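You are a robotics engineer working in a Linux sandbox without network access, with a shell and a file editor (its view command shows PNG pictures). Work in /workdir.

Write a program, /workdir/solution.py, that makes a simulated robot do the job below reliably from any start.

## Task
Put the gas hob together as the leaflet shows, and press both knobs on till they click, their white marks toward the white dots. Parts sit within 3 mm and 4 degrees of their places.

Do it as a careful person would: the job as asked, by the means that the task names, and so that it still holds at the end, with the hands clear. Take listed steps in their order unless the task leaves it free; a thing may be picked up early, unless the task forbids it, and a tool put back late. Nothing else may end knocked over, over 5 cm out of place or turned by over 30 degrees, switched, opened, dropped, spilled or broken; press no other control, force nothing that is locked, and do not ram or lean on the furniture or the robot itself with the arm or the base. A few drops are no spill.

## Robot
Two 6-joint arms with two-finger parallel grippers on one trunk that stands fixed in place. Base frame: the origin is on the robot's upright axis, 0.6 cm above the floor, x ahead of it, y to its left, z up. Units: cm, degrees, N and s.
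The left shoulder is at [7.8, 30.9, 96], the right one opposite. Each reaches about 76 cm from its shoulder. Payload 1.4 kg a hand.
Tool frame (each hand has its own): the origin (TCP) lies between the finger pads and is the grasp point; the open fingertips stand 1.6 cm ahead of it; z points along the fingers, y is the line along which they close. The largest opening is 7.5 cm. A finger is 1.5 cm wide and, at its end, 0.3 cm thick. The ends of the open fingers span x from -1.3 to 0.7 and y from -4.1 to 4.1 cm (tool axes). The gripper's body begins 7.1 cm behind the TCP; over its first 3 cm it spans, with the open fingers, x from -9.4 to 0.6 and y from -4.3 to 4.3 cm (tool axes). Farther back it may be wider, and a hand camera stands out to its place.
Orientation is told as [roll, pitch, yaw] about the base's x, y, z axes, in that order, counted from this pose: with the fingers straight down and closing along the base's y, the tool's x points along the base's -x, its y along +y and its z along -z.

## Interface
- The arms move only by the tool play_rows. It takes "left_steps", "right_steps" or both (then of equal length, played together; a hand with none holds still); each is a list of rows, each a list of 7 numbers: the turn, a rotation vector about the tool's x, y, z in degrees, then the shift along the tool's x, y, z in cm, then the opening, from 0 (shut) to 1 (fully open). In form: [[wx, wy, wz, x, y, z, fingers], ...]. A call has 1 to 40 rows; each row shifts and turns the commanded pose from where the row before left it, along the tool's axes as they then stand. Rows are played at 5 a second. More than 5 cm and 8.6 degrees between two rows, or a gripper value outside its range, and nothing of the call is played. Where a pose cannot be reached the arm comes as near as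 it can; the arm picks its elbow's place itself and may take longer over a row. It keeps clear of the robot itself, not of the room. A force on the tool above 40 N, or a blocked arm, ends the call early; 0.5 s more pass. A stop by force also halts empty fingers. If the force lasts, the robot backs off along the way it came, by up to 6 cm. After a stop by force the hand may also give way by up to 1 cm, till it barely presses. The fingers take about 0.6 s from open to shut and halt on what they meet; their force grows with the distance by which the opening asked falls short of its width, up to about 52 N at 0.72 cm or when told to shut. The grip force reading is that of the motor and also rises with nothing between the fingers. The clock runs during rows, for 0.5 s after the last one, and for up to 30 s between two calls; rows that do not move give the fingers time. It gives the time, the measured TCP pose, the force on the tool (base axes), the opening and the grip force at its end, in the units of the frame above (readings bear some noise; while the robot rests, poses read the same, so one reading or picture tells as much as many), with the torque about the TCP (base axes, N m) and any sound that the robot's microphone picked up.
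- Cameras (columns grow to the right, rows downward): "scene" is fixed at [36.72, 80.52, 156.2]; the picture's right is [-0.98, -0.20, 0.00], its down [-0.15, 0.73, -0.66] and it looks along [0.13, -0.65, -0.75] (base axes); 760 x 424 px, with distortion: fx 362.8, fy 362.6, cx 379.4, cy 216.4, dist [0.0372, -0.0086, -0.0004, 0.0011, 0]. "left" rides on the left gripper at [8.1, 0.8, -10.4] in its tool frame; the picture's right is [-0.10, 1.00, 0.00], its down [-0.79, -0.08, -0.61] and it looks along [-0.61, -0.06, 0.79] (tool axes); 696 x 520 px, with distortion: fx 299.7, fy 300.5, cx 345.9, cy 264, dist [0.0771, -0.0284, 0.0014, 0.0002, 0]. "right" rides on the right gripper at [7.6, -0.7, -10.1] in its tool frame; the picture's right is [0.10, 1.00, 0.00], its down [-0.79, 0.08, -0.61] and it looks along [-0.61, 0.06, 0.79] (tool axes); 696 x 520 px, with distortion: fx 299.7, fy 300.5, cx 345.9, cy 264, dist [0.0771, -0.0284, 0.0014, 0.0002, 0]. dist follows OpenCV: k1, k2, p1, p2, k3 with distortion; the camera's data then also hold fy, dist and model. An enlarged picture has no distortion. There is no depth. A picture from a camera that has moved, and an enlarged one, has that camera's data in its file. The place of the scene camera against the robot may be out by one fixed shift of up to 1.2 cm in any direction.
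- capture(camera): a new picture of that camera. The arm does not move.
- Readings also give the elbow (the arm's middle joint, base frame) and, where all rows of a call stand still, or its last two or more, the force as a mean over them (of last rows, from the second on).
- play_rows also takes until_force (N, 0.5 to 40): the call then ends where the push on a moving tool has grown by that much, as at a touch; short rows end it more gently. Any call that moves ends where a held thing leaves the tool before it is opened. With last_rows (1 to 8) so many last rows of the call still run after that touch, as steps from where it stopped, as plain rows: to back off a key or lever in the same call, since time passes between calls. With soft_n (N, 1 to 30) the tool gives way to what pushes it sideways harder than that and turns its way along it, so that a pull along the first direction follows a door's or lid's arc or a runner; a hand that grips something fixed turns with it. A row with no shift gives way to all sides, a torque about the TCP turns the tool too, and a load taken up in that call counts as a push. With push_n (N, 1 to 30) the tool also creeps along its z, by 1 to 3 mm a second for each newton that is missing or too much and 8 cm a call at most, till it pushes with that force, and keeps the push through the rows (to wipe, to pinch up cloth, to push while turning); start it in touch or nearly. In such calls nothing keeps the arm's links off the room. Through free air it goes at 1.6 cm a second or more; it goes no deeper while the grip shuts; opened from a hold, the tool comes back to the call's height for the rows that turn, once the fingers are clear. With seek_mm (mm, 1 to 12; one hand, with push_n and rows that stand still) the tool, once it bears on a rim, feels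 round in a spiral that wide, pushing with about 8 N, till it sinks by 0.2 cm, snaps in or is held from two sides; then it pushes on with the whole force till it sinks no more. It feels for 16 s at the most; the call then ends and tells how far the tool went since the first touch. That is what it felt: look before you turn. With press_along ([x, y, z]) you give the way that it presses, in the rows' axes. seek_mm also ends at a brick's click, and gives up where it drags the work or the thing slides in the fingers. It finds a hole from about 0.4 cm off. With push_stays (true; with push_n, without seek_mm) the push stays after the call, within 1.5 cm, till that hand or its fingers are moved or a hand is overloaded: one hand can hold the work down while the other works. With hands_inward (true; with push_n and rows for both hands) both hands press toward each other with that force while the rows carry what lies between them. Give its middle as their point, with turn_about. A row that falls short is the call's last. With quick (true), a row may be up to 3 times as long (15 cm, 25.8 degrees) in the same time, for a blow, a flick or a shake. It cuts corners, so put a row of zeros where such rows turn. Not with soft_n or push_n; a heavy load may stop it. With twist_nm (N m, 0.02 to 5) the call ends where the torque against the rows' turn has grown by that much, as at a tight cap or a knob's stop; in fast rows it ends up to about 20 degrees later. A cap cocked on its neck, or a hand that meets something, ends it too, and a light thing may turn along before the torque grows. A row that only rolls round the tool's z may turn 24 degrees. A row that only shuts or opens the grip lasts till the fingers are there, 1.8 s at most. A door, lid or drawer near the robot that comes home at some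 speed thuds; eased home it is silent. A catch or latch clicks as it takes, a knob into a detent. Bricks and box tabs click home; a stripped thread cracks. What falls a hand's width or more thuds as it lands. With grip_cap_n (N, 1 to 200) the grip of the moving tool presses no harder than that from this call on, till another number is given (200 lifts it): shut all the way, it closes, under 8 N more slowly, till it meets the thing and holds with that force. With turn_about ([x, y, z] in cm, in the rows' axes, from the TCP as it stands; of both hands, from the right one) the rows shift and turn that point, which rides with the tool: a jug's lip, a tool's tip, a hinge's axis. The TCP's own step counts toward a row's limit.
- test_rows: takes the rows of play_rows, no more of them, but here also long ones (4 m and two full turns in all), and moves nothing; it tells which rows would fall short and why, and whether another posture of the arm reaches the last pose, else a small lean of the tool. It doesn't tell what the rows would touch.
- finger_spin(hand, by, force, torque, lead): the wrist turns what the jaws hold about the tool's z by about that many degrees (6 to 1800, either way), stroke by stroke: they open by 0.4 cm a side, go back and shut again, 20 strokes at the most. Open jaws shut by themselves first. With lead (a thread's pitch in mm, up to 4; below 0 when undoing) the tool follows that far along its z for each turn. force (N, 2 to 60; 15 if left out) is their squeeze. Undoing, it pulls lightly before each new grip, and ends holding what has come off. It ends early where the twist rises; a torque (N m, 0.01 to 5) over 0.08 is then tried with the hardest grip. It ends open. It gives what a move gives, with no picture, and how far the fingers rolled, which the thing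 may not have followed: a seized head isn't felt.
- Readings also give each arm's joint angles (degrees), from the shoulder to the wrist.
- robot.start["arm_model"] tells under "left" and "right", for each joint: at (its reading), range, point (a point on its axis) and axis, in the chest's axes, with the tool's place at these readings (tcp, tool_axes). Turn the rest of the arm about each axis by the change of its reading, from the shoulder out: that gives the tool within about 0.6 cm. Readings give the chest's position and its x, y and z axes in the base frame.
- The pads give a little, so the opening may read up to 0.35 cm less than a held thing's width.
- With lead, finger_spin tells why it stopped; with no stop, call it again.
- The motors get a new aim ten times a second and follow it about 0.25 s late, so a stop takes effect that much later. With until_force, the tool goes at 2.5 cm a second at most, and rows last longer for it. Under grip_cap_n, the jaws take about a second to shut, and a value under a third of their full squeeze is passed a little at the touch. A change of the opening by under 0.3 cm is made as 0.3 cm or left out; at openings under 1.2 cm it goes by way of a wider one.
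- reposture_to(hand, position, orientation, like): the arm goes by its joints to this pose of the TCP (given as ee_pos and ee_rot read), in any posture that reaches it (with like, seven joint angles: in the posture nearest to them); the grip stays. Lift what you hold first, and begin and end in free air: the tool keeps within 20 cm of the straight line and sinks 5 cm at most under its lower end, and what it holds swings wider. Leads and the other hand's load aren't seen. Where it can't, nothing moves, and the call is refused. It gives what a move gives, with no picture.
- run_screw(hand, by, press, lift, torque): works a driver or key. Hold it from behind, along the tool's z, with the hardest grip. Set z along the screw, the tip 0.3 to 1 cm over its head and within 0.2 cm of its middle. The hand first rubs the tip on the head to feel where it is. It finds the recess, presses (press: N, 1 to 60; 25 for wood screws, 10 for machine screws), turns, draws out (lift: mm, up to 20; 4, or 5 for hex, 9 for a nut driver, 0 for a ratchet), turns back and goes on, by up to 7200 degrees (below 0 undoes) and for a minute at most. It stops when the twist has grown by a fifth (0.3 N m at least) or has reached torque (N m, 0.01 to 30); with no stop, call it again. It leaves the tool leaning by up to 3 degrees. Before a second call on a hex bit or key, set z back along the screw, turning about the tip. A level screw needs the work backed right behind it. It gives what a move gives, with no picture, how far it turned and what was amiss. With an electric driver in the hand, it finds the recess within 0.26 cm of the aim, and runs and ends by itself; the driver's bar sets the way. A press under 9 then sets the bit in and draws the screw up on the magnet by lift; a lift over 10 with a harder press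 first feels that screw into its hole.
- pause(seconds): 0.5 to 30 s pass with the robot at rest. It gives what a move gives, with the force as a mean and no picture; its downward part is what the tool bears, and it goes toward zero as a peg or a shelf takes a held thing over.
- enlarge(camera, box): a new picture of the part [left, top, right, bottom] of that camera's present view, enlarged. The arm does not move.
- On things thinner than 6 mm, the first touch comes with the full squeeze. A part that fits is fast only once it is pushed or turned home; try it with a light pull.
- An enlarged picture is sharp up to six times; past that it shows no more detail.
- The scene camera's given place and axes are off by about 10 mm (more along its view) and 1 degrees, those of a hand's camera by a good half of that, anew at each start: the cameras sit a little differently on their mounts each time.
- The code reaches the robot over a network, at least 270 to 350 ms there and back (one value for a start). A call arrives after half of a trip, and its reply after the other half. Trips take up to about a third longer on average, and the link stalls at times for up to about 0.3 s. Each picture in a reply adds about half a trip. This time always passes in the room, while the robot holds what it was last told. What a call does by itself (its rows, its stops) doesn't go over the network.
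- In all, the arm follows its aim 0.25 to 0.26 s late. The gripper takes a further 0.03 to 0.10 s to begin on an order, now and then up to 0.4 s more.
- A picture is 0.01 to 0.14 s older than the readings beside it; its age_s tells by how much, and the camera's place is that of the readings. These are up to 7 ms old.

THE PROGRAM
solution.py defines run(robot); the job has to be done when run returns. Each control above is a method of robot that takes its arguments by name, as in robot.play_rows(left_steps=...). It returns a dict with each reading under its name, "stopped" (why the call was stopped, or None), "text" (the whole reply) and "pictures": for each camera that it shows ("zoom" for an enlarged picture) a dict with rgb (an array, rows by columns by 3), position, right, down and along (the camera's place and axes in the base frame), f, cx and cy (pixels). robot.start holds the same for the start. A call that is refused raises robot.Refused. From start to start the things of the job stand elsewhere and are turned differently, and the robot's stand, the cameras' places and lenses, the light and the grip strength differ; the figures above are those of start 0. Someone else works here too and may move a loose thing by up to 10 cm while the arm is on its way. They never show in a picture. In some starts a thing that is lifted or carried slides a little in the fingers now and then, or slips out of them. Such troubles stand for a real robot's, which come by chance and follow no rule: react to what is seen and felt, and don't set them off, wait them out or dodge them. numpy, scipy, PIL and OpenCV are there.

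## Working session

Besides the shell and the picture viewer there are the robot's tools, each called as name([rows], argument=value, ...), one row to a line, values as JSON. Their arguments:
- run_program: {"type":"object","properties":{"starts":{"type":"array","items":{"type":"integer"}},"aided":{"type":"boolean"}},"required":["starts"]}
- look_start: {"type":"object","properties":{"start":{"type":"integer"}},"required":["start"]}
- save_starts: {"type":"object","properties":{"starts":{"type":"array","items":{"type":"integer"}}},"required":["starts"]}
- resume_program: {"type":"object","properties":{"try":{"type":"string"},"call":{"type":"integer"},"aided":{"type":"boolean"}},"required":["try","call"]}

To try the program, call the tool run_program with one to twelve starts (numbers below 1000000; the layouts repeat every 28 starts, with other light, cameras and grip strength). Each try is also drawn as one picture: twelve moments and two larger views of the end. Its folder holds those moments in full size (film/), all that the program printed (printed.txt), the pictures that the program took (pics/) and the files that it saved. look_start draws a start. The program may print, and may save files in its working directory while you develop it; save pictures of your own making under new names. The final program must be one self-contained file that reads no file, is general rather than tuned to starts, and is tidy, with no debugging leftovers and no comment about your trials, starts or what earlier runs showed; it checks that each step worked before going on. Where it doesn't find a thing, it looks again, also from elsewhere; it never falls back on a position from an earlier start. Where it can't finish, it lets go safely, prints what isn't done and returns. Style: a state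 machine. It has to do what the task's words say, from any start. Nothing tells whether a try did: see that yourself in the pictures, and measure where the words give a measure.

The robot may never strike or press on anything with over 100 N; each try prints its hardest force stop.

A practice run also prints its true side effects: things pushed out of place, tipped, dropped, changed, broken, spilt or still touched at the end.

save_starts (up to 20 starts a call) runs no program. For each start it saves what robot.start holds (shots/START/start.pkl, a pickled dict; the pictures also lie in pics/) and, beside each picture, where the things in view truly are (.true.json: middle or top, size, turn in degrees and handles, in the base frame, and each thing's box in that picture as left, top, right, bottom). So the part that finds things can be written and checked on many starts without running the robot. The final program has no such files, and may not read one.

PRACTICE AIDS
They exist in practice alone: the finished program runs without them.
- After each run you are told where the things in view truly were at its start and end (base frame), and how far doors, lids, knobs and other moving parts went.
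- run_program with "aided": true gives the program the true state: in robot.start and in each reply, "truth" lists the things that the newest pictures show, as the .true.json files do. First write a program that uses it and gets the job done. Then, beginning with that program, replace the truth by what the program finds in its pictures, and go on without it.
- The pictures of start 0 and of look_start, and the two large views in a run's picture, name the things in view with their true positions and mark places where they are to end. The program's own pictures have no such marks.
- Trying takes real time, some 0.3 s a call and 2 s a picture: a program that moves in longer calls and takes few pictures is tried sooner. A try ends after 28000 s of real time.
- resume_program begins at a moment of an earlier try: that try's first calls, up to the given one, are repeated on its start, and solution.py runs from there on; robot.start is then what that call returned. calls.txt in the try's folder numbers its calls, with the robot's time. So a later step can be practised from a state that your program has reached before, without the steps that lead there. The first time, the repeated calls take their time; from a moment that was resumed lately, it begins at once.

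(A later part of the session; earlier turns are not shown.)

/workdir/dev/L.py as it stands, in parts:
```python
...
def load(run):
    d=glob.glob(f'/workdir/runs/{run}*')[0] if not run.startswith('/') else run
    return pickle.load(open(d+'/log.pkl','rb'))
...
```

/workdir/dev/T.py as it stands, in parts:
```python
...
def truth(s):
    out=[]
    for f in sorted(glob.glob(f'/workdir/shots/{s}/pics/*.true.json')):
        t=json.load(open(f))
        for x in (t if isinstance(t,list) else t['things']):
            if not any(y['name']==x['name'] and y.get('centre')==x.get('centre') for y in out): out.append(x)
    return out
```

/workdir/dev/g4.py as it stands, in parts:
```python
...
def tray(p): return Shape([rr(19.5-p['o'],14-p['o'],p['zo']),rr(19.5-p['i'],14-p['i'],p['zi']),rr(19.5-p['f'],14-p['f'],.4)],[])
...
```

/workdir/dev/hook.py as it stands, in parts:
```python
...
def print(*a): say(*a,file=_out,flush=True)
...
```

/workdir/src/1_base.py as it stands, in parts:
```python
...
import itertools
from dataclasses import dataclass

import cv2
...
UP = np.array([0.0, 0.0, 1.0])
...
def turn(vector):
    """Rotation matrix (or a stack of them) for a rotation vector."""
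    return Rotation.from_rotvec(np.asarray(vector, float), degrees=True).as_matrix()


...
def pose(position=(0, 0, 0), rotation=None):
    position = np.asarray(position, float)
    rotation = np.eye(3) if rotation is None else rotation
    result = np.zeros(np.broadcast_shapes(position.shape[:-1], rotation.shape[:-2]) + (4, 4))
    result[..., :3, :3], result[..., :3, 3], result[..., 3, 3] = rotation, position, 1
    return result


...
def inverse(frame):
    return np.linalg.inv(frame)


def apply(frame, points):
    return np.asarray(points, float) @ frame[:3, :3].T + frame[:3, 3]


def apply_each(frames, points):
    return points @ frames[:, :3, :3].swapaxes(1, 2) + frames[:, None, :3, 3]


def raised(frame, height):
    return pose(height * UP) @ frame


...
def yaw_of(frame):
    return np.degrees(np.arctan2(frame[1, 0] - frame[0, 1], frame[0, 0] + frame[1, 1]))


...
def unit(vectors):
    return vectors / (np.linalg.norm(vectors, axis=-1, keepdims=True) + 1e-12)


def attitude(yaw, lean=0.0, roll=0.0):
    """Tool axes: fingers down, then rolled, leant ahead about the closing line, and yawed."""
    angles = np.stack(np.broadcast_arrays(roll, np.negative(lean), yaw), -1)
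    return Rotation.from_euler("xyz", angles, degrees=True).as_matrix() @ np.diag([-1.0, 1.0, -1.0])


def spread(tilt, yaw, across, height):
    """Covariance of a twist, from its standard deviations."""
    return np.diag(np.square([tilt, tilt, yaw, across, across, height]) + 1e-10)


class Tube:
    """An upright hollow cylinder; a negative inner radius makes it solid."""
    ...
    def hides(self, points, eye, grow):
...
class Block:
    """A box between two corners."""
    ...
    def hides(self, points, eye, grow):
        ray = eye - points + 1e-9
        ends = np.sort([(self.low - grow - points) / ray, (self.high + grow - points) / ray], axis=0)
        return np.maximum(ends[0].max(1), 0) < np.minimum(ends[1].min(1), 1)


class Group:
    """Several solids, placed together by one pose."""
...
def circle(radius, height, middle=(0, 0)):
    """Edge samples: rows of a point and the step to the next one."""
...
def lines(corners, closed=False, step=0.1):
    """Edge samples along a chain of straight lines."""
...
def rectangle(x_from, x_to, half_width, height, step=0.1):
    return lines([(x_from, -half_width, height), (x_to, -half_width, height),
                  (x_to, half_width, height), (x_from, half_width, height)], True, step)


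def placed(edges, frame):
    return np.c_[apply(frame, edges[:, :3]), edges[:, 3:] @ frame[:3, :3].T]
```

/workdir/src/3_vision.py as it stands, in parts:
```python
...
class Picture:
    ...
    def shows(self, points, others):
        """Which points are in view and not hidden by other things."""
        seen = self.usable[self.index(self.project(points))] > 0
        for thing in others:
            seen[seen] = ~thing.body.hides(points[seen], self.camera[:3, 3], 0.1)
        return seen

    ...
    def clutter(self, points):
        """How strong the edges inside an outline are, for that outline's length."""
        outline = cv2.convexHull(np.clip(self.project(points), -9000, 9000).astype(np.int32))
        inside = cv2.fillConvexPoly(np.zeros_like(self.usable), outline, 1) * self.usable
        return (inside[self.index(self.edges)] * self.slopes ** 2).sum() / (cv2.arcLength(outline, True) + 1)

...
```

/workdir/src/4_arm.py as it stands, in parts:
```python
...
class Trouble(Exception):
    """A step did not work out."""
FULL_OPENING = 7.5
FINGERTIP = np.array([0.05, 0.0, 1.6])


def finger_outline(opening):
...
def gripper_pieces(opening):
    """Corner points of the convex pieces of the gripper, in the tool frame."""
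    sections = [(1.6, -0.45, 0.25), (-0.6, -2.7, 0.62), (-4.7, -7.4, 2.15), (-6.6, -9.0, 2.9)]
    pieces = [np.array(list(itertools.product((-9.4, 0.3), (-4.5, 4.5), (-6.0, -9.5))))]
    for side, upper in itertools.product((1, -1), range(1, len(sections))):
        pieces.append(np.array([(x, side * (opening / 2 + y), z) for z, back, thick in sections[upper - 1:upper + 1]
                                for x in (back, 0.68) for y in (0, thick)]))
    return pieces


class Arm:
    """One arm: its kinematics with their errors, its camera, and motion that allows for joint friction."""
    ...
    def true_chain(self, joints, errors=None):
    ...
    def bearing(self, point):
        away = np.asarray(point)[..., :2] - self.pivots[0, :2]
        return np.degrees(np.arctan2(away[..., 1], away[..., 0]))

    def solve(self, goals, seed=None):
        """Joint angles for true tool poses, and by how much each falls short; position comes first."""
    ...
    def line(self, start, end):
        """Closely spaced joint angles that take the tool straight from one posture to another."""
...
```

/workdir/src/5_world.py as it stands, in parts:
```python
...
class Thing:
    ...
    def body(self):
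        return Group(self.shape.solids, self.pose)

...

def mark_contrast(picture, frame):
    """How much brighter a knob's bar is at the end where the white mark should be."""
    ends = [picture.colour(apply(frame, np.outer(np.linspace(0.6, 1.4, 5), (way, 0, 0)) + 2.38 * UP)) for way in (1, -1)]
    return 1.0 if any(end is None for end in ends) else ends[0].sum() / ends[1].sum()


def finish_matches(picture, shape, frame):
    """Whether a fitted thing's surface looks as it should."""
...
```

```bash
cd /workdir && cat > src/2_shapes.py <<'E'
# ---------------------------------------------------------------- the hob and its parts

@dataclass
class Grip:
    """A way to hold a part: the fingers close on a point at some radius from its axis."""

    radius: float
    width: float
    lowest: float  # how far down the fingertips go
    cost: float = 0.0
    radial: bool = True  # whether the fingers close along the radius or across it
    bearings: tuple = tuple(range(0, 360, 15))
    rolls: tuple = ()  # rolled fingers pinch a wall corner to corner, which reaches farther
    lean: float = 15.0


@dataclass
class Finish:
    """How a patch of a part's surface looks."""

    patch: np.ndarray
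    brass: bool = False
    plain: bool = False
    darker: np.ndarray = None  # another patch, darker by at least the contrast
    contrast: float = 1.0


@dataclass(eq=False)
class Shape:
    """Edges to recognise a thing by, the solids that it fills, and how to handle it."""

    name: str
    edges: np.ndarray
    solids: list
    cue: np.ndarray = None  # level edges that a search looks for
    finish: Finish = None
    grips: tuple = ()
    weight: float = 0.0
    period: float = 0.0  # the turn after which it looks the same; 0 if it is round
    enough: float = 0.45  # the share of its edges that a picture has to bear out

    @property
    def radius(self):
        return np.linalg.norm(self.edges[:, :2], axis=1).max()

    @property
    def hull(self):
        """Points that outline it, down to its foot."""
        points = self.edges[::len(self.edges) // 150 + 1, :3]
        return np.vstack([points, points[::4] * [1, 1, 0]])


HOB_HEIGHT = 6.2
HOB_CORNER = np.array([13.5, 22.0])
TRAY_FLOOR = 0.4
SEATS = {"large": (3.2, 11.0), "small": (3.2, -11.0)}
STEMS = {"large": (-9.8, 4.5), "small": (-9.8, -4.5)}
BURNER_RADIUS = {"large": 3.7, "small": 2.9}


def circles(profile, middle=(0, 0)):
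    return np.vstack([circle(radius, height, middle) for radius, height in profile])


def chamfered(inner, outer, bottom, top, chamfer, middle=(0, 0)):
    """Edges and solids of a tube whose top edges are chamfered."""
    profile = [(outer, bottom), (outer, top - chamfer), (outer - chamfer, top),
               (inner + chamfer, top), (inner, top - chamfer)]
    return [circles(profile, middle)], [Tube(inner, outer, bottom, top - chamfer, middle),
                                        Tube(inner + chamfer, outer - chamfer, bottom, top, middle)]


def hob_shape():
    """The origin is the middle of the top; x points from the knobs to the burners."""
    edges = [rectangle(-13.4, 13.4, 21.9, -0.02, 0.2)]
    solids = [Block((*-HOB_CORNER, -HOB_HEIGHT), (*HOB_CORNER, 0))]
    for seat, stem in zip(SEATS.values(), STEMS.values()):
        seat_edges, seat_solids = chamfered(1.51, 2.4, 0, 1.6, 0.2, seat)
        edges += seat_edges + [circle(0.27, 0.13, seat), circles([(0.18, 1.28), (0.3, 0)], stem),
                               circle(0.45, 0, (stem[0] + 2.8, stem[1]))]
        solids += seat_solids + [Tube(-1, 0.3, 0, 1.2, stem)]
    return Shape("hob", np.vstack(edges), solids)


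def plate_shape():
    edges = circles([(7.4, 0.88), (7.25, 0.97), (6.9, 0.2), (2.8, 0.12), (2.8, 1.2), (2.52, 1.2), (2.52, 0.08)])
    solids = [Tube(2.52, 2.8, 0, 1.2), Tube(2.52, 7.0, 0, 0.15), Tube(7.1, 7.4, 0.1, 0.88)]
    grips = (Grip(0, 5.6, 0.35), Grip(2.66, 0.28, 0.35, cost=5))
    return Shape("drip plate", edges, solids, circles([(7.35, 1.0), (2.65, 1.0)]), Finish(circle(5, 0.2)), grips,
                 weight=1.0)


def base_shape(size):
    outer = BURNER_RADIUS[size]
    edges, solids = chamfered(outer - 0.51, outer, 1.59, 2.5, 0.1)
    edges += [circles([(outer - 0.51, 1.6), (1.1, 1.62)])]
    solids += [Tube(-1, outer - 0.5, 1.3, 1.6), Tube(-1, 1.4, 0, 1.5)]
    finish = Finish(circle(outer - 0.25, 2.5), darker=circle(0.5, 1.6), contrast=2.0)
    grips = (Grip(0, 2 * outer, 1.2), Grip(outer - 0.25, 0.5, 1.75, cost=3, rolls=(32, 38, 44, 50)))
    return Shape(f"{size} burner base", np.vstack(edges), solids, circles([(outer, 2.45), (outer - 0.45, 2.45)]),
                 finish, grips, weight=0.8)


def ring_shape(size):
    outer = BURNER_RADIUS[size]
    edges, solids = chamfered(outer - 1.6, outer, 0.6, 1.7, 0.12)
    edges += [circle(outer - 1.6, 0.01)]
    solids += [Tube(outer - 1.6, outer - 0.6, 0, 0.8)]
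    grips = (Grip(0, 2 * outer, 0.65), Grip(outer - 0.8, 1.6, 0.65, cost=3))
    return Shape(f"{size} flame ring", np.vstack(edges), solids, circles([(outer, 1.65), (outer - 1.55, 1.65)]),
                 Finish(circle(outer - 0.8, 1.7), brass=True), grips, weight=1.0)


def cap_shape(size):
    outer = BURNER_RADIUS[size] - 0.75
    solids = [Tube(-1, outer, 0.67, 1.19), Tube(-1, outer - 0.95, 0, 1.4)]
    return Shape(f"{size} burner cap", circles([(outer, 0.67), (outer, 1.19)]), solids, circle(outer, 1.1),
                 Finish(circle(0.7 * outer, 1.3), plain=True), (Grip(0, 2 * outer, 0.55),), weight=0.8)


def support_shape():
    edges = [circles([(7.57, 0.02), (7.57, 0.8), (8.3, 0.8), (8.3, 0.02)])]
    solids = [Tube(7.57, 8.3, 0, 0.8)]
    side = [(8.27, 0.8), (8.27, 6), (3.02, 6), (3.02, 5.19), (7.64, 5.19), (7.64, 0.8)]
    prong = np.vstack([lines([(x, y, z) for x, z in side]) for y in (-0.27, 0.27)]
                      + [lines([(x, -0.27, z), (x, 0.27, z)]) for x, z in side[1:4]])
    bars = [Block((7.64, -0.27, 0), (8.27, 0.27, 6)), Block((3.02, -0.27, 5.19), (8.27, 0.27, 6))]
    diagonals = (45, 135, 225, 315)
    for frame in (level((0, 0, 0), yaw) for yaw in diagonals):
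        edges.append(placed(prong, frame))
        solids.append(Group(bars, frame))
    return Shape("pan support", np.vstack(edges), solids, circles([(7.57, 0.7), (8.3, 0.7)]), None,
                 (Grip(4.7, 0.55, 4.4, radial=False, bearings=diagonals),), weight=2.5, period=90, enough=0.5)


def knob_shape():
    """Its x points along the white mark."""
    edges = [circles([(1.9, 0), (1.9, 0.59)]), rectangle(0.2, 1.69, 0.23, 2.43, 0.04),
             rectangle(-1.72, 1.74, 0.58, 2.3, 0.04), rectangle(-1.75, 1.75, 0.58, 0.59, 0.04)]
    edges += [lines([(x, y, 0.6), (x, y, 2.3)], step=0.04) for x in (-1.72, 1.72) for y in (-0.57, 0.57)]
    solids = [Tube(-1, 1.9, 0, 0.59), Block((-1.72, -0.58, 0.5), (1.72, 0.58, 2.32))]
    mark, tail = (lines([(0.6 * way, 0, 2.38), (1.4 * way, 0, 2.38)]) for way in (1, -1))
    return Shape("knob", np.vstack(edges), solids, circle(1.9, 0.45), Finish(mark, darker=tail, contrast=1.1),
                 (Grip(0, 1.2, 0.75, radial=False, bearings=(0,)),), weight=0.2, period=360)


def tray_shape():
    rim = rectangle(-19.45, 19.45, 13.95, 1.2, 0.2)
    rim = rim[(np.abs(rim[:, 0]) < 18.3) | (np.abs(rim[:, 1]) < 12.8)]
    walls = [Block((19.1, -14, 0), (19.45, 14, 1.22)), Block((-19.5, 13.6, 0), (19.5, 13.95, 1.22))]
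    solids = [Block((-19.4, -13.9, 0), (19.4, 13.9, TRAY_FLOOR)), Group(walls, level((0, 0, 0), 180))] + walls
    return Shape("tray", rim, solids, rim, period=180, enough=0.6)


def leaflet_shape():
    """A tent card; the origin is the middle of its front foot."""
    face = lines([(0, -21, 0.1), (0, 21, 0.1), (9.65, 21, 26.5), (9.65, -21, 26.5)], True, 0.2)
    card = Group([Block((0.1, -21, -3), (12, 21, 28))], pose(rotation=turn((0, 20, 0))))
    return Shape("leaflet", face, [card], enough=0.55)


def assembly_shape(parts):
    """The hob with the parts that sit on it, each given as its shape and its pose on the hob."""
    bare = hob_shape()
    edges = [bare.edges] + [placed(shape.edges, frame) for shape, frame in parts]
    return Shape("hob", np.vstack(edges), bare.solids + [Group(shape.solids, frame) for shape, frame in parts])


@dataclass(eq=False)
class Step:
    """One part to fit."""

    burner: str
    shape: Shape
    home: np.ndarray  # its place on the hob
    depth: float  # how far it slides into or over what holds it
    needs: list  # the steps that have to be done first
    clicks: bool = False
    seated: np.ndarray = None  # its pose on the hob, once it has been seen to sit there
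    tries: int = 0

    @property
    def name(self):
        return f"{self.shape.name} ({self.burner} burner)"


def leaflet_steps():
    """The leaflet's order: drip plates, burner bases, flame rings, caps, pan supports, knobs."""
    plate, support, knob = plate_shape(), support_shape(), knob_shape()
    layers = [(lambda size: plate, 0.0, 1.6), (base_shape, 0.4, 1.2), (ring_shape, 2.3, 0.6),
              (cap_shape, 3.35, 0.65), (lambda size: support, 0.0, 1.0)]
    steps = []
    for (shape_for, height, depth), size in itertools.product(layers, SEATS):
        beneath = [step for step in steps if step.burner == size]
        steps.append(Step(size, shape_for(size), np.r_[SEATS[size], height], depth, beneath))
    return steps + [Step(size, knob, np.r_[STEMS[size], 0.1], 1.2, [], clicks=True) for size in STEMS]


E
python3 - <<'E'
p='src/5_world.py'; s=open(p).read()
s=s[:s.index("def mark_contrast")]
s+='''def finish_matches(picture, finish, frame):
    """Whether a fitted thing's surface looks as it should."""
    if finish is None:
        return True
    patch = apply(frame, finish.patch[:, :3])
    colour = picture.colour(patch)
    if colour is None or finish.plain and picture.clutter(patch) > 130:
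        return False
    if finish.darker is not None:
        darker = picture.colour(apply(frame, finish.darker[:, :3]))
        if darker is None or colour.sum() < finish.contrast * darker.sum():
            return False
    red, green, blue = colour
    return blue < 0.5 * red if finish.brass else blue > 0.42 * red and green > 0.62 * red


class World:
    """The hob, the loose parts, and the trays and the leaflet that stand in the way."""

    SIGHT_RANGE = 48.0

    def __init__(self, shapes):
        self.hob = Thing(hob_shape(), sure=True)
        self.leaflet = Thing(leaflet_shape())
        self.trays = [Thing(tray_shape()), Thing(tray_shape())]
        self.loose = sorted((Thing(shape) for shape in shapes), key=lambda part: -len(part.shape.edges))

    @property
    def table(self):
        return self.hob.place[2] - HOB_HEIGHT

    def things(self, *without):
        return [thing for thing in [self.hob, self.leaflet] + self.trays + self.loose
                if thing.pose is not None and thing not in without]

    def blockers(self, *without):
        """The things that may hide others."""
        return [thing for thing in self.things(*self.trays, *without) if thing.sure]

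    def distance(self, points, *without):
        """How far each point is from the nearest thing."""
        gaps = points[..., 2] - self.table
        for thing in self.things(*without):
            near = np.linalg.norm(points[..., :2] - thing.place[:2], axis=-1) < thing.shape.radius + 7
            gaps[near] = np.minimum(gaps[near], thing.body.distance(points[near]))
        return gaps

    def refit(self, picture, thing, tilt, shift):
        """Fit a thing near its known pose; tells whether it is there."""
        yaw = 50 * shift / thing.shape.radius if thing.shape.period else 0
        fit = picture.fit(thing.shape, thing.pose, spread(tilt, yaw, shift, shift), self.blockers(thing))
        thing.sure = fit.score >= thing.shape.enough
        if thing.sure:
            thing.pose = fit.pose
        return thing.sure

    def scan(self, picture, middle, reach):
        """Check the things that a picture should show, then seek the missing ones around a point."""
        for thing in self.loose + self.trays:
            if thing.pose is not None and self._in_view(picture, thing, thing.pose):
                found = self.refit(picture, thing, 0.7, 0.3)
                thing.sure = found and finish_matches(picture, thing.shape.finish, thing.pose)
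        for thing in self.loose + self.trays:
            if not thing.sure:
                self._seek(picture, thing, middle, reach)

    def find_leaflet(self, picture):
        shape = self.leaflet.shape
        guesses = [self.hob.pose @ level((x, y, -HOB_HEIGHT)) for x in (21, 25, 29) for y in (-6, 0, 6)]
        fits = [picture.fit(shape, guess, spread(0.7, 6, 2, 0.3), [self.hob], starts=150) for guess in guesses]
        best = max(fits, key=lambda fit: fit.score * (fit.samples > 150))
        if best.score >= shape.enough:
            self.leaflet.pose, self.leaflet.sure = best.pose, True

    def _in_view(self, picture, thing, frame):
        share = picture.shows(apply(frame, thing.shape.cue[:, :3]), self.blockers(thing)).mean()
        near = np.linalg.norm(frame[:3, 3] - picture.camera[:3, 3]) < self.SIGHT_RANGE
        return near and share > (0.45 if thing in self.trays else 0.65)

    def _seek(self, picture, thing, middle, reach):
        shape, others = thing.shape, self.blockers(thing)
        if thing in self.trays:
            spots = picture.spots(shape.cue, self.table, middle, reach, np.arange(0.0, 180, 2), 2)
            guesses = [spot for spot in spots
                       if all(np.linalg.norm(tray.place - spot[:3, 3]) > 26 for tray in self.trays if tray.sure)]
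        else:
            guesses = [spot @ level((0, 0, 0), yaw) for height in (self.table + TRAY_FLOOR / 2, self.hob.place[2])
                       for spot in picture.spots(shape.cue, height, middle, reach)
                       if self._has_room(thing, spot[:3, 3]) for yaw in np.arange(0, shape.period or 1, 30)]
        doubt = spread(0.7, 10 * bool(shape.period), 0.3, 0.3)
        fits = [picture.fit(shape, guess, doubt, others, starts=30) for guess in guesses
                if self._in_view(picture, thing, guess)]
        fits = [fit for fit in fits
                if fit.score >= shape.enough + 0.05 and finish_matches(picture, shape.finish, fit.pose)]
        if fits:
            thing.pose, thing.sure = max(fits, key=lambda fit: fit.score).pose, True

    def _has_room(self, part, place):
        """Whether a part could lie there: on the table or on the hob, and not inside something else."""
        local = apply(inverse(self.hob.pose), place)
        if (np.abs(local[:2]) < HOB_CORNER).all() != (local[2] > -HOB_HEIGHT / 2):
            return False
        taken = [other.place for other in self.loose if other.sure and other is not part]
        taken += [apply(self.hob.pose, (*seat, 0)) for seat in SEATS.values()]
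        return all(np.linalg.norm(other[:2] - place[:2]) > 3.2 for other in taken)


'''
open(p,'w').write(s)
E
cat > src/6_plan.py <<'E'
# ---------------------------------------------------------------- planning

FINGER_GAP = 0.8  # room between each open finger and the part
PINCH_POINT = np.array([0.0, 0.0, 1.15])
LEANS = (0, 8, 15, 22, 28, 33, 38, 42, 46)
BLOCKED = 1000.0


def hand_points(opening):
    """Points that outline the hand in the tool frame, and the room that each needs around it."""
    rows = [(8.3, y, -10.9, 2.6) for y in (-0.75, 0.75)] + [(4, 0, -9.5, 2.5)]
    rows += [(-4.4, 0, z, 4.5) for z in (-13, -18, -24)]
    rows += [(x, y, -7.5, 1.6) for x in np.linspace(-9, 0, 5) for y in np.linspace(-4, 4, 5)]
    heights, backs, thicknesses = np.array(FINGER_SECTIONS[::-1]).T
    for z in (1.6, 1.3, 1.0, 0.6, 0.1, -0.6, -1.4, -2.3, -3.4, -4.7):
        back, thickness = np.interp(z, heights, backs), np.interp(z, heights, thicknesses)
        rows += [(x, side * (opening / 2 + y), z, 0.16 - 0.1 * z)
                 for x in np.linspace(back, 0.62, 5) for y in (0, thickness) for side in (1, -1)]
    return np.array(rows)[:, :3], np.array(rows)[:, 3]


def withdrawn(tools, distance):
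    """The tool drawn back between the fingers' faces, as steeply as they allow."""
    closing = tools[..., :3, 1]
    return pose(distance * unit(UP - closing * closing[..., 2:])) @ tools


@dataclass
class Grasp:
    arm: Arm
    grip: Grip
    hold: np.ndarray  # the tool's pose in the part's frame
    width: float
    cost: float
    yaw: float = 0.0  # of the part where it is set down

    @property
    def opening(self):
        return min(self.width + 2 * FINGER_GAP, FULL_OPENING)


def grasp_styles(arm, shape):
    """The ways to hold a part, each with its grip point on the part's x axis."""
    for grip in shape.grips:
        tilts = [(lean, 0) for lean in LEANS] + list(itertools.product(LEANS[:3], grip.rolls))
        for (lean, roll), way in itertools.product(tilts, (1, -1)):
            axes = attitude(90 * way - 90 * (not grip.radial), lean, roll * way)
            tips = (np.array([(0.6, 0, 1.6), (-0.45, 0, 1.6)]) - PINCH_POINT) @ axes.T
            hold = pose((grip.radius, 0, grip.lowest - tips[:, 2].min()) - axes @ PINCH_POINT, axes)
            width = grip.width * np.cos(np.radians(roll)) + 0.8 * np.sin(np.radians(roll))
            cost = grip.cost + ((lean - grip.lean) / 10) ** 2 + (4 + roll / 10) * (roll > 0)
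            if width < FULL_OPENING - 1:
                yield Grasp(arm, grip, hold, width, cost)


class Planner:
    """Chooses grasps, viewpoints and ways that the arms reach without touching anything."""

    def __init__(self, world):
        self.world = world

    def clearance(self, tools, opening, part=None, hold=None):
        """The hand's least room to spare at each pose; the part is no obstacle, and with a hold it rides along."""
        points, room = hand_points(opening)
        if hold is not None:
            carried = apply(inverse(hold), part.shape.hull)
            points, room = np.vstack([points, carried]), np.r_[room, np.zeros(len(carried))]
        return (self.world.distance(apply_each(tools, points), part) - room).min(1)

    @staticmethod
    def strain(arm, tools):
        """A cost for each pose that grows toward the ends of the joints' ranges."""
        joints, shortfall = arm.solve(tools)
        spare = np.minimum(joints - arm.limits[:, 0], arm.limits[:, 1] - joints)
        return (BLOCKED * (shortfall > 0.05) + (np.maximum(15 - spare, 0) ** 2).sum(1) / 50
                + (joints[:, 5] / 80) ** 2 + ((joints[:, 4] - 90) / 50) ** 2 + (joints[:, 0] / 50) ** 2)

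    def _costs(self, grasp, tools, part):
        costs = self.strain(grasp.arm, tools)
        reached = costs < BLOCKED
        for distance, wanted in ((0, 0.35), (1, 0.5), (2.5, 0.6)):
            room = self.clearance(withdrawn(tools[reached], distance), grasp.opening, part)
            costs[reached] += 8 * np.maximum(wanted - room, 0) + BLOCKED * (room < -0.15)
        return costs

    def grasp(self, arms, part, place, yaws):
        """The best grasp for taking a part to a place at one of the yaws; None if there is none."""
        best, least = None, BLOCKED
        targets = np.array([level(place, yaw) for yaw in yaws])
        styles = [style for arm in arms for style in grasp_styles(arm, part.shape)]
        for style in sorted(styles, key=lambda style: style.cost):
            if style.cost >= least:
                break
            holds = np.array([level((0, 0, 0), bearing) for bearing in style.grip.bearings]) @ style.hold
            taking = self._costs(style, part.pose @ holds, part)
            if style.cost + taking.min() >= least:
                continue
            hold = holds[taking.argmin()]
            putting = self._costs(style, raised(targets, 0.3) @ hold, part)
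            cost = style.cost + taking.min() + putting.min()
            if cost < least:
                best, least = replace(style, hold=hold, cost=cost, yaw=yaws[putting.argmin()]), cost
        return best

    def viewpoint(self, arms, part, distance, swing=0.0):
        """An arm and a tool pose from which its camera sees a part well, swung aside by about that angle."""
        options = np.array(list(itertools.product(range(-80, 81, 20), (5, 15, 25, 35, 45), (0, 3, 7))), float)
        cue = apply(part.pose, part.shape.cue[::8, :3])
        choices = []
        for arm in arms:
            axes = attitude(arm.bearing(part.place) + options[:, 0], options[:, 1])
            tools = pose(cue.mean(0) - axes[:, :, 2] * (distance + options[:, 2:]), axes)
            costs = self.strain(arm, tools) + (((options - (swing, 8, 0)) / (20, 15, 5)) ** 2).sum(1)
            costs += 20 * np.maximum(2.5 - self.clearance(tools, FULL_OPENING), 0)
            for index in np.argsort(costs)[:10]:
                eye = (tools[index] @ arm.mount)[:3, 3]
                hidden = np.any([thing.body.hides(cue, eye, 0) for thing in self.world.blockers(part)], axis=0)
                choices.append((costs[index] + 20 * hidden.mean(), arm, tools[index]))
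        return min(choices, key=lambda choice: choice[0])[1:]

    def route(self, arm, goal, part=None, hold=None):
        """Legs up, across and down to a goal, at the lowest height at which the way across is clear."""
        start, end = arm.tool, arm.solve(goal)[0]
        for height in min(start[2, 3], goal[2, 3]) + np.arange(0, 30, 1.0):
            first = arm.solve(raised(start, max(height - start[2, 3], 0)), arm.joints)[0]
            last = arm.solve(raised(goal, max(height - goal[2, 3], 0)), end)[0]
            across = arm.line(first, last)
            if self.clearance(arm.true_chain(across)[0], arm.opening, part, hold).min() > 1.6:
                legs = [arm.line(arm.joints, first), across, arm.line(last, end)]
                return [leg for leg in legs if leg is across or np.ptp(leg, axis=0).max() > 0.3]
        raise Trouble("no clear way for the arm")


E
python3 - <<'E'
p='src/4_arm.py'; s=open(p).read()
s=s.replace("""    sections = [(1.6, -0.45, 0.25), (-0.6, -2.7, 0.62), (-4.7, -7.4, 2.15), (-6.6, -9.0, 2.9)]
""","").replace("FINGERTIP = np.array([0.05, 0.0, 1.6])\n","""FINGERTIP = np.array([0.05, 0.0, 1.6])
FINGER_SECTIONS = [(1.6, -0.45, 0.25), (-0.6, -2.7, 0.62), (-4.7, -7.4, 2.15), (-6.6, -9.0, 2.9)]  # z, back, thickness
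""").replace("""    for side, upper in itertools.product((1, -1), range(1, len(sections))):
        pieces.append(np.array([(x, side * (opening / 2 + y), z) for z, back, thick in sections[upper - 1:upper + 1]
                                for x in (back, 0.68) for y in (0, thick)]))""","""    for side, sections in itertools.product((1, -1), zip(FINGER_SECTIONS, FINGER_SECTIONS[1:])):
        pieces.append(np.array([(x, side * (opening / 2 + y), z) for z, back, thickness in sections
                                for x in (back, 0.68) for y in (0, thickness)]))""")
open(p,'w').write(s)
p='src/1_base.py'; s=open(p).read()
s=s.replace("import dataclass\n","import dataclass, replace\nfrom enum import Enum, auto\n")
open(p,'w').write(s)
E
cat > dev/p1.py <<'E'
exec(open('/workdir/dev/L.py').read())
sys.path.insert(0,'/workdir/dev'); from T import truth
import time
class R: pass
for s in [int(a) for a in sys.argv[1:]] or range(28):
    tr=truth(s); t=[x for x in tr if x['name']=='gas hob'][0]; r=R(); r.start=pickle.load(open(f'/workdir/shots/{s}/start.pkl','rb')); arms=[Arm(r,x) for x in('left','right')]
    steps=leaflet_steps(); w=World([x.shape for x in steps]); w.hob.pose=level(t['centre'][:2]+[t['foot_top_z'][0]+6.2],t['yaw']+90)@pose((-1,0,0)); w.leaflet.pose=w.hob.pose@level((24.5,0,-6.2))
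    left=list(tr)
    for th in w.loose+w.trays:
        c=[x for x in left if th.shape.name in x['name']]
        if c: left.remove(c[0]); x=c[0]; th.pose=level(x['centre'][:2]+[x['foot_top_z'][0]],x['yaw']+90); th.sure=True
    P=Planner(w); o=f'{s:2d} '; t0=time.time()
    for st in steps:
        place=apply(w.hob.pose,st.home); c=[x for x in w.loose if x.shape is st.shape and x.sure]
        if not c: o+='?? '; continue
        part=min(c,key=lambda x:np.linalg.norm(x.place-place)); g=P.grasp(arms,part,place,yaw_of(w.hob.pose)+np.arange(0,360,st.shape.period or 15))
        if g is None: o+=f'NONE({np.linalg.norm(part.place[:2]-arms[st.burner=="small"].pivots[0,:2]):.0f}) '
        else:
            e=Rotation.from_matrix(g.hold[:3,:3]@np.diag([-1,1,-1.])).as_euler('xyz',degrees=True)
            o+=('' if (g.arm.side=='left')==(st.burner=='large') else 'X')+('w' if g.grip.radius else '')+f'{-e[1]:.0f}'+(f'r{abs(e[0]):.0f}' if abs(e[0])>1 else '')+f':{g.cost:.0f} '
        w.loose.remove(part); st.seated=level(st.home); w.hob.shape=assembly_shape([(x.shape,x.seated) for x in steps if x.seated is not None])
    print(o,f'{time.time()-t0:.0f}s',flush=True)
E
(python3 dev/p1.py `seq 0 13` > /tmp/a.txt & python3 dev/p1.py `seq 14 27` > /tmp/b.txt; wait); cat /tmp/a.txt /tmp/b.txt
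```

```text
 0 NONE(68) 22:1 w15r32:11 28:2 w22:4 22:1 15:1 22:2 w15:1 w15:1 15:1 -0:14  3s
 1 15:1 15:1 w15:3 15:1 w15:3 15:1 15:1 15:1 w15:1 w15:1 8:2 15:2  2s
 2 15:0 15:0 w15:3 28:2 w15:3 15:0 15:1 15:1 w15:1 w15:1 15:2 NONE(27)  2s
 3 33:4 15:1 w28:5 15:0 w15:3 15:0 15:1 15:2 w15:1 w15:1 -0:6 15:3  2s
 4 33:5 15:0 w38:9 42:8 w15:3 15:0 15:1 15:1 w15:1 w15:1 15:1 NONE(29)  2s
 5 15:0 33:6 w15:3 w15r32:11 w15:3 22:1 15:1 22:1 w15:1 w15:1 15:1 NONE(34)  3s
 6 38:7 15:1 w33:7 15:1 w15:3 15:1 15:1 15:2 w15:1 w15:1 15:1 15:2  3s
 7 38:7 22:1 w33:6 28:2 w15:3 22:1 15:1 22:2 w15:1 w15:1 15:1 NONE(26)  3s
 8 15:0 42:19 w15:3 w8r44:14 w15:3 28:2 15:1 28:3 w15:1 w22:1 15:1 15:1  3s
 9 22:1 15:1 w22:4 28:2 w15:3 15:1 15:1 15:1 w15:1 w15:1 NONE(26) 15:2  3s
10 22:1 15:0 w22:4 22:1 w15:3 15:0 15:1 15:1 w15:1 w15:1 15:2 15:2  2s
11 15:1 28:2 w15:3 42:10 w15:3 22:1 15:1 22:2 w15:1 w15:1 15:1 NONE(32)  3s
12 15:0 28:2 w15:3 28:2 w15:3 15:1 15:1 15:2 w15:1 w15:1 NONE(22) 15:1  3s
13 15:1 28:3 w15:3 42:8 w15:3 15:1 15:1 15:1 w15:1 w15:1 8:2 NONE(31)  3s
14 15:0 15:0 w15r38:12 15:0 w15:3 15:0 15:1 15:1 w15:1 w15:1 15:2 NONE(23)  2s
15 33:4 15:1 w15r38:12 33:4 w15:3 15:1 8:1 15:1 w15:1 w15:1 15:1 15:2  3s
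16 28:2 15:0 w28:5 22:1 w15:3 15:0 15:1 15:1 w15:1 w15:1 15:1 15:1  2s
17 15:1 28:2 w15:3 28:3 w15:3 15:1 15:1 15:1 w15:1 w15:1 8:2 15:2  2s
18 15:0 22:1 w15:3 22:2 w15:3 15:1 15:1 15:1 w15:1 w15:1 15:1 15:2  2s
19 22:1 15:0 w22:4 15:0 w15:3 15:0 15:1 15:1 w15:1 w15:1 15:1 15:1  2s
20 NONE(67) 15:0 w15r32:11 15:0 w22:4 15:0 15:1 15:1 w15:1 w15:1 NONE(37) 15:1  3s
21 28:2 42:14 w33:6 w15r38:13 w15:3 28:2 15:1 28:3 w15:1 w22:1 15:1 15:1  4s
22 NONE(68) 22:1 w15r38:12 w15r32:11 w28:5 15:0 28:3 8:2 w22:1 w15:1 15:1 NONE(29)  4s
23 NONE(70) 15:0 w8r44:13 28:2 w28:5 15:0 15:1 15:1 w15:1 w15:1 15:1 15:2  3s
24 22:1 15:0 w15:3 38:6 w15:3 15:1 15:1 15:1 w15:1 w15:1 15:1 X22:5  3s
25 28:2 22:1 w28:5 28:2 w15:3 15:0 15:1 15:1 w15:1 w15:1 15:1 NONE(30)  3s
26 28:2 22:1 w15r32:11 46:10 w15:3 15:0 15:1 15:2 w15:0 w15:1 15:1 15:1  3s
27 22:1 28:2 w22:4 42:8 w15:3 15:0 15:1 15:1 w15:1 w15:1 NONE(30) 15:2  3s
```

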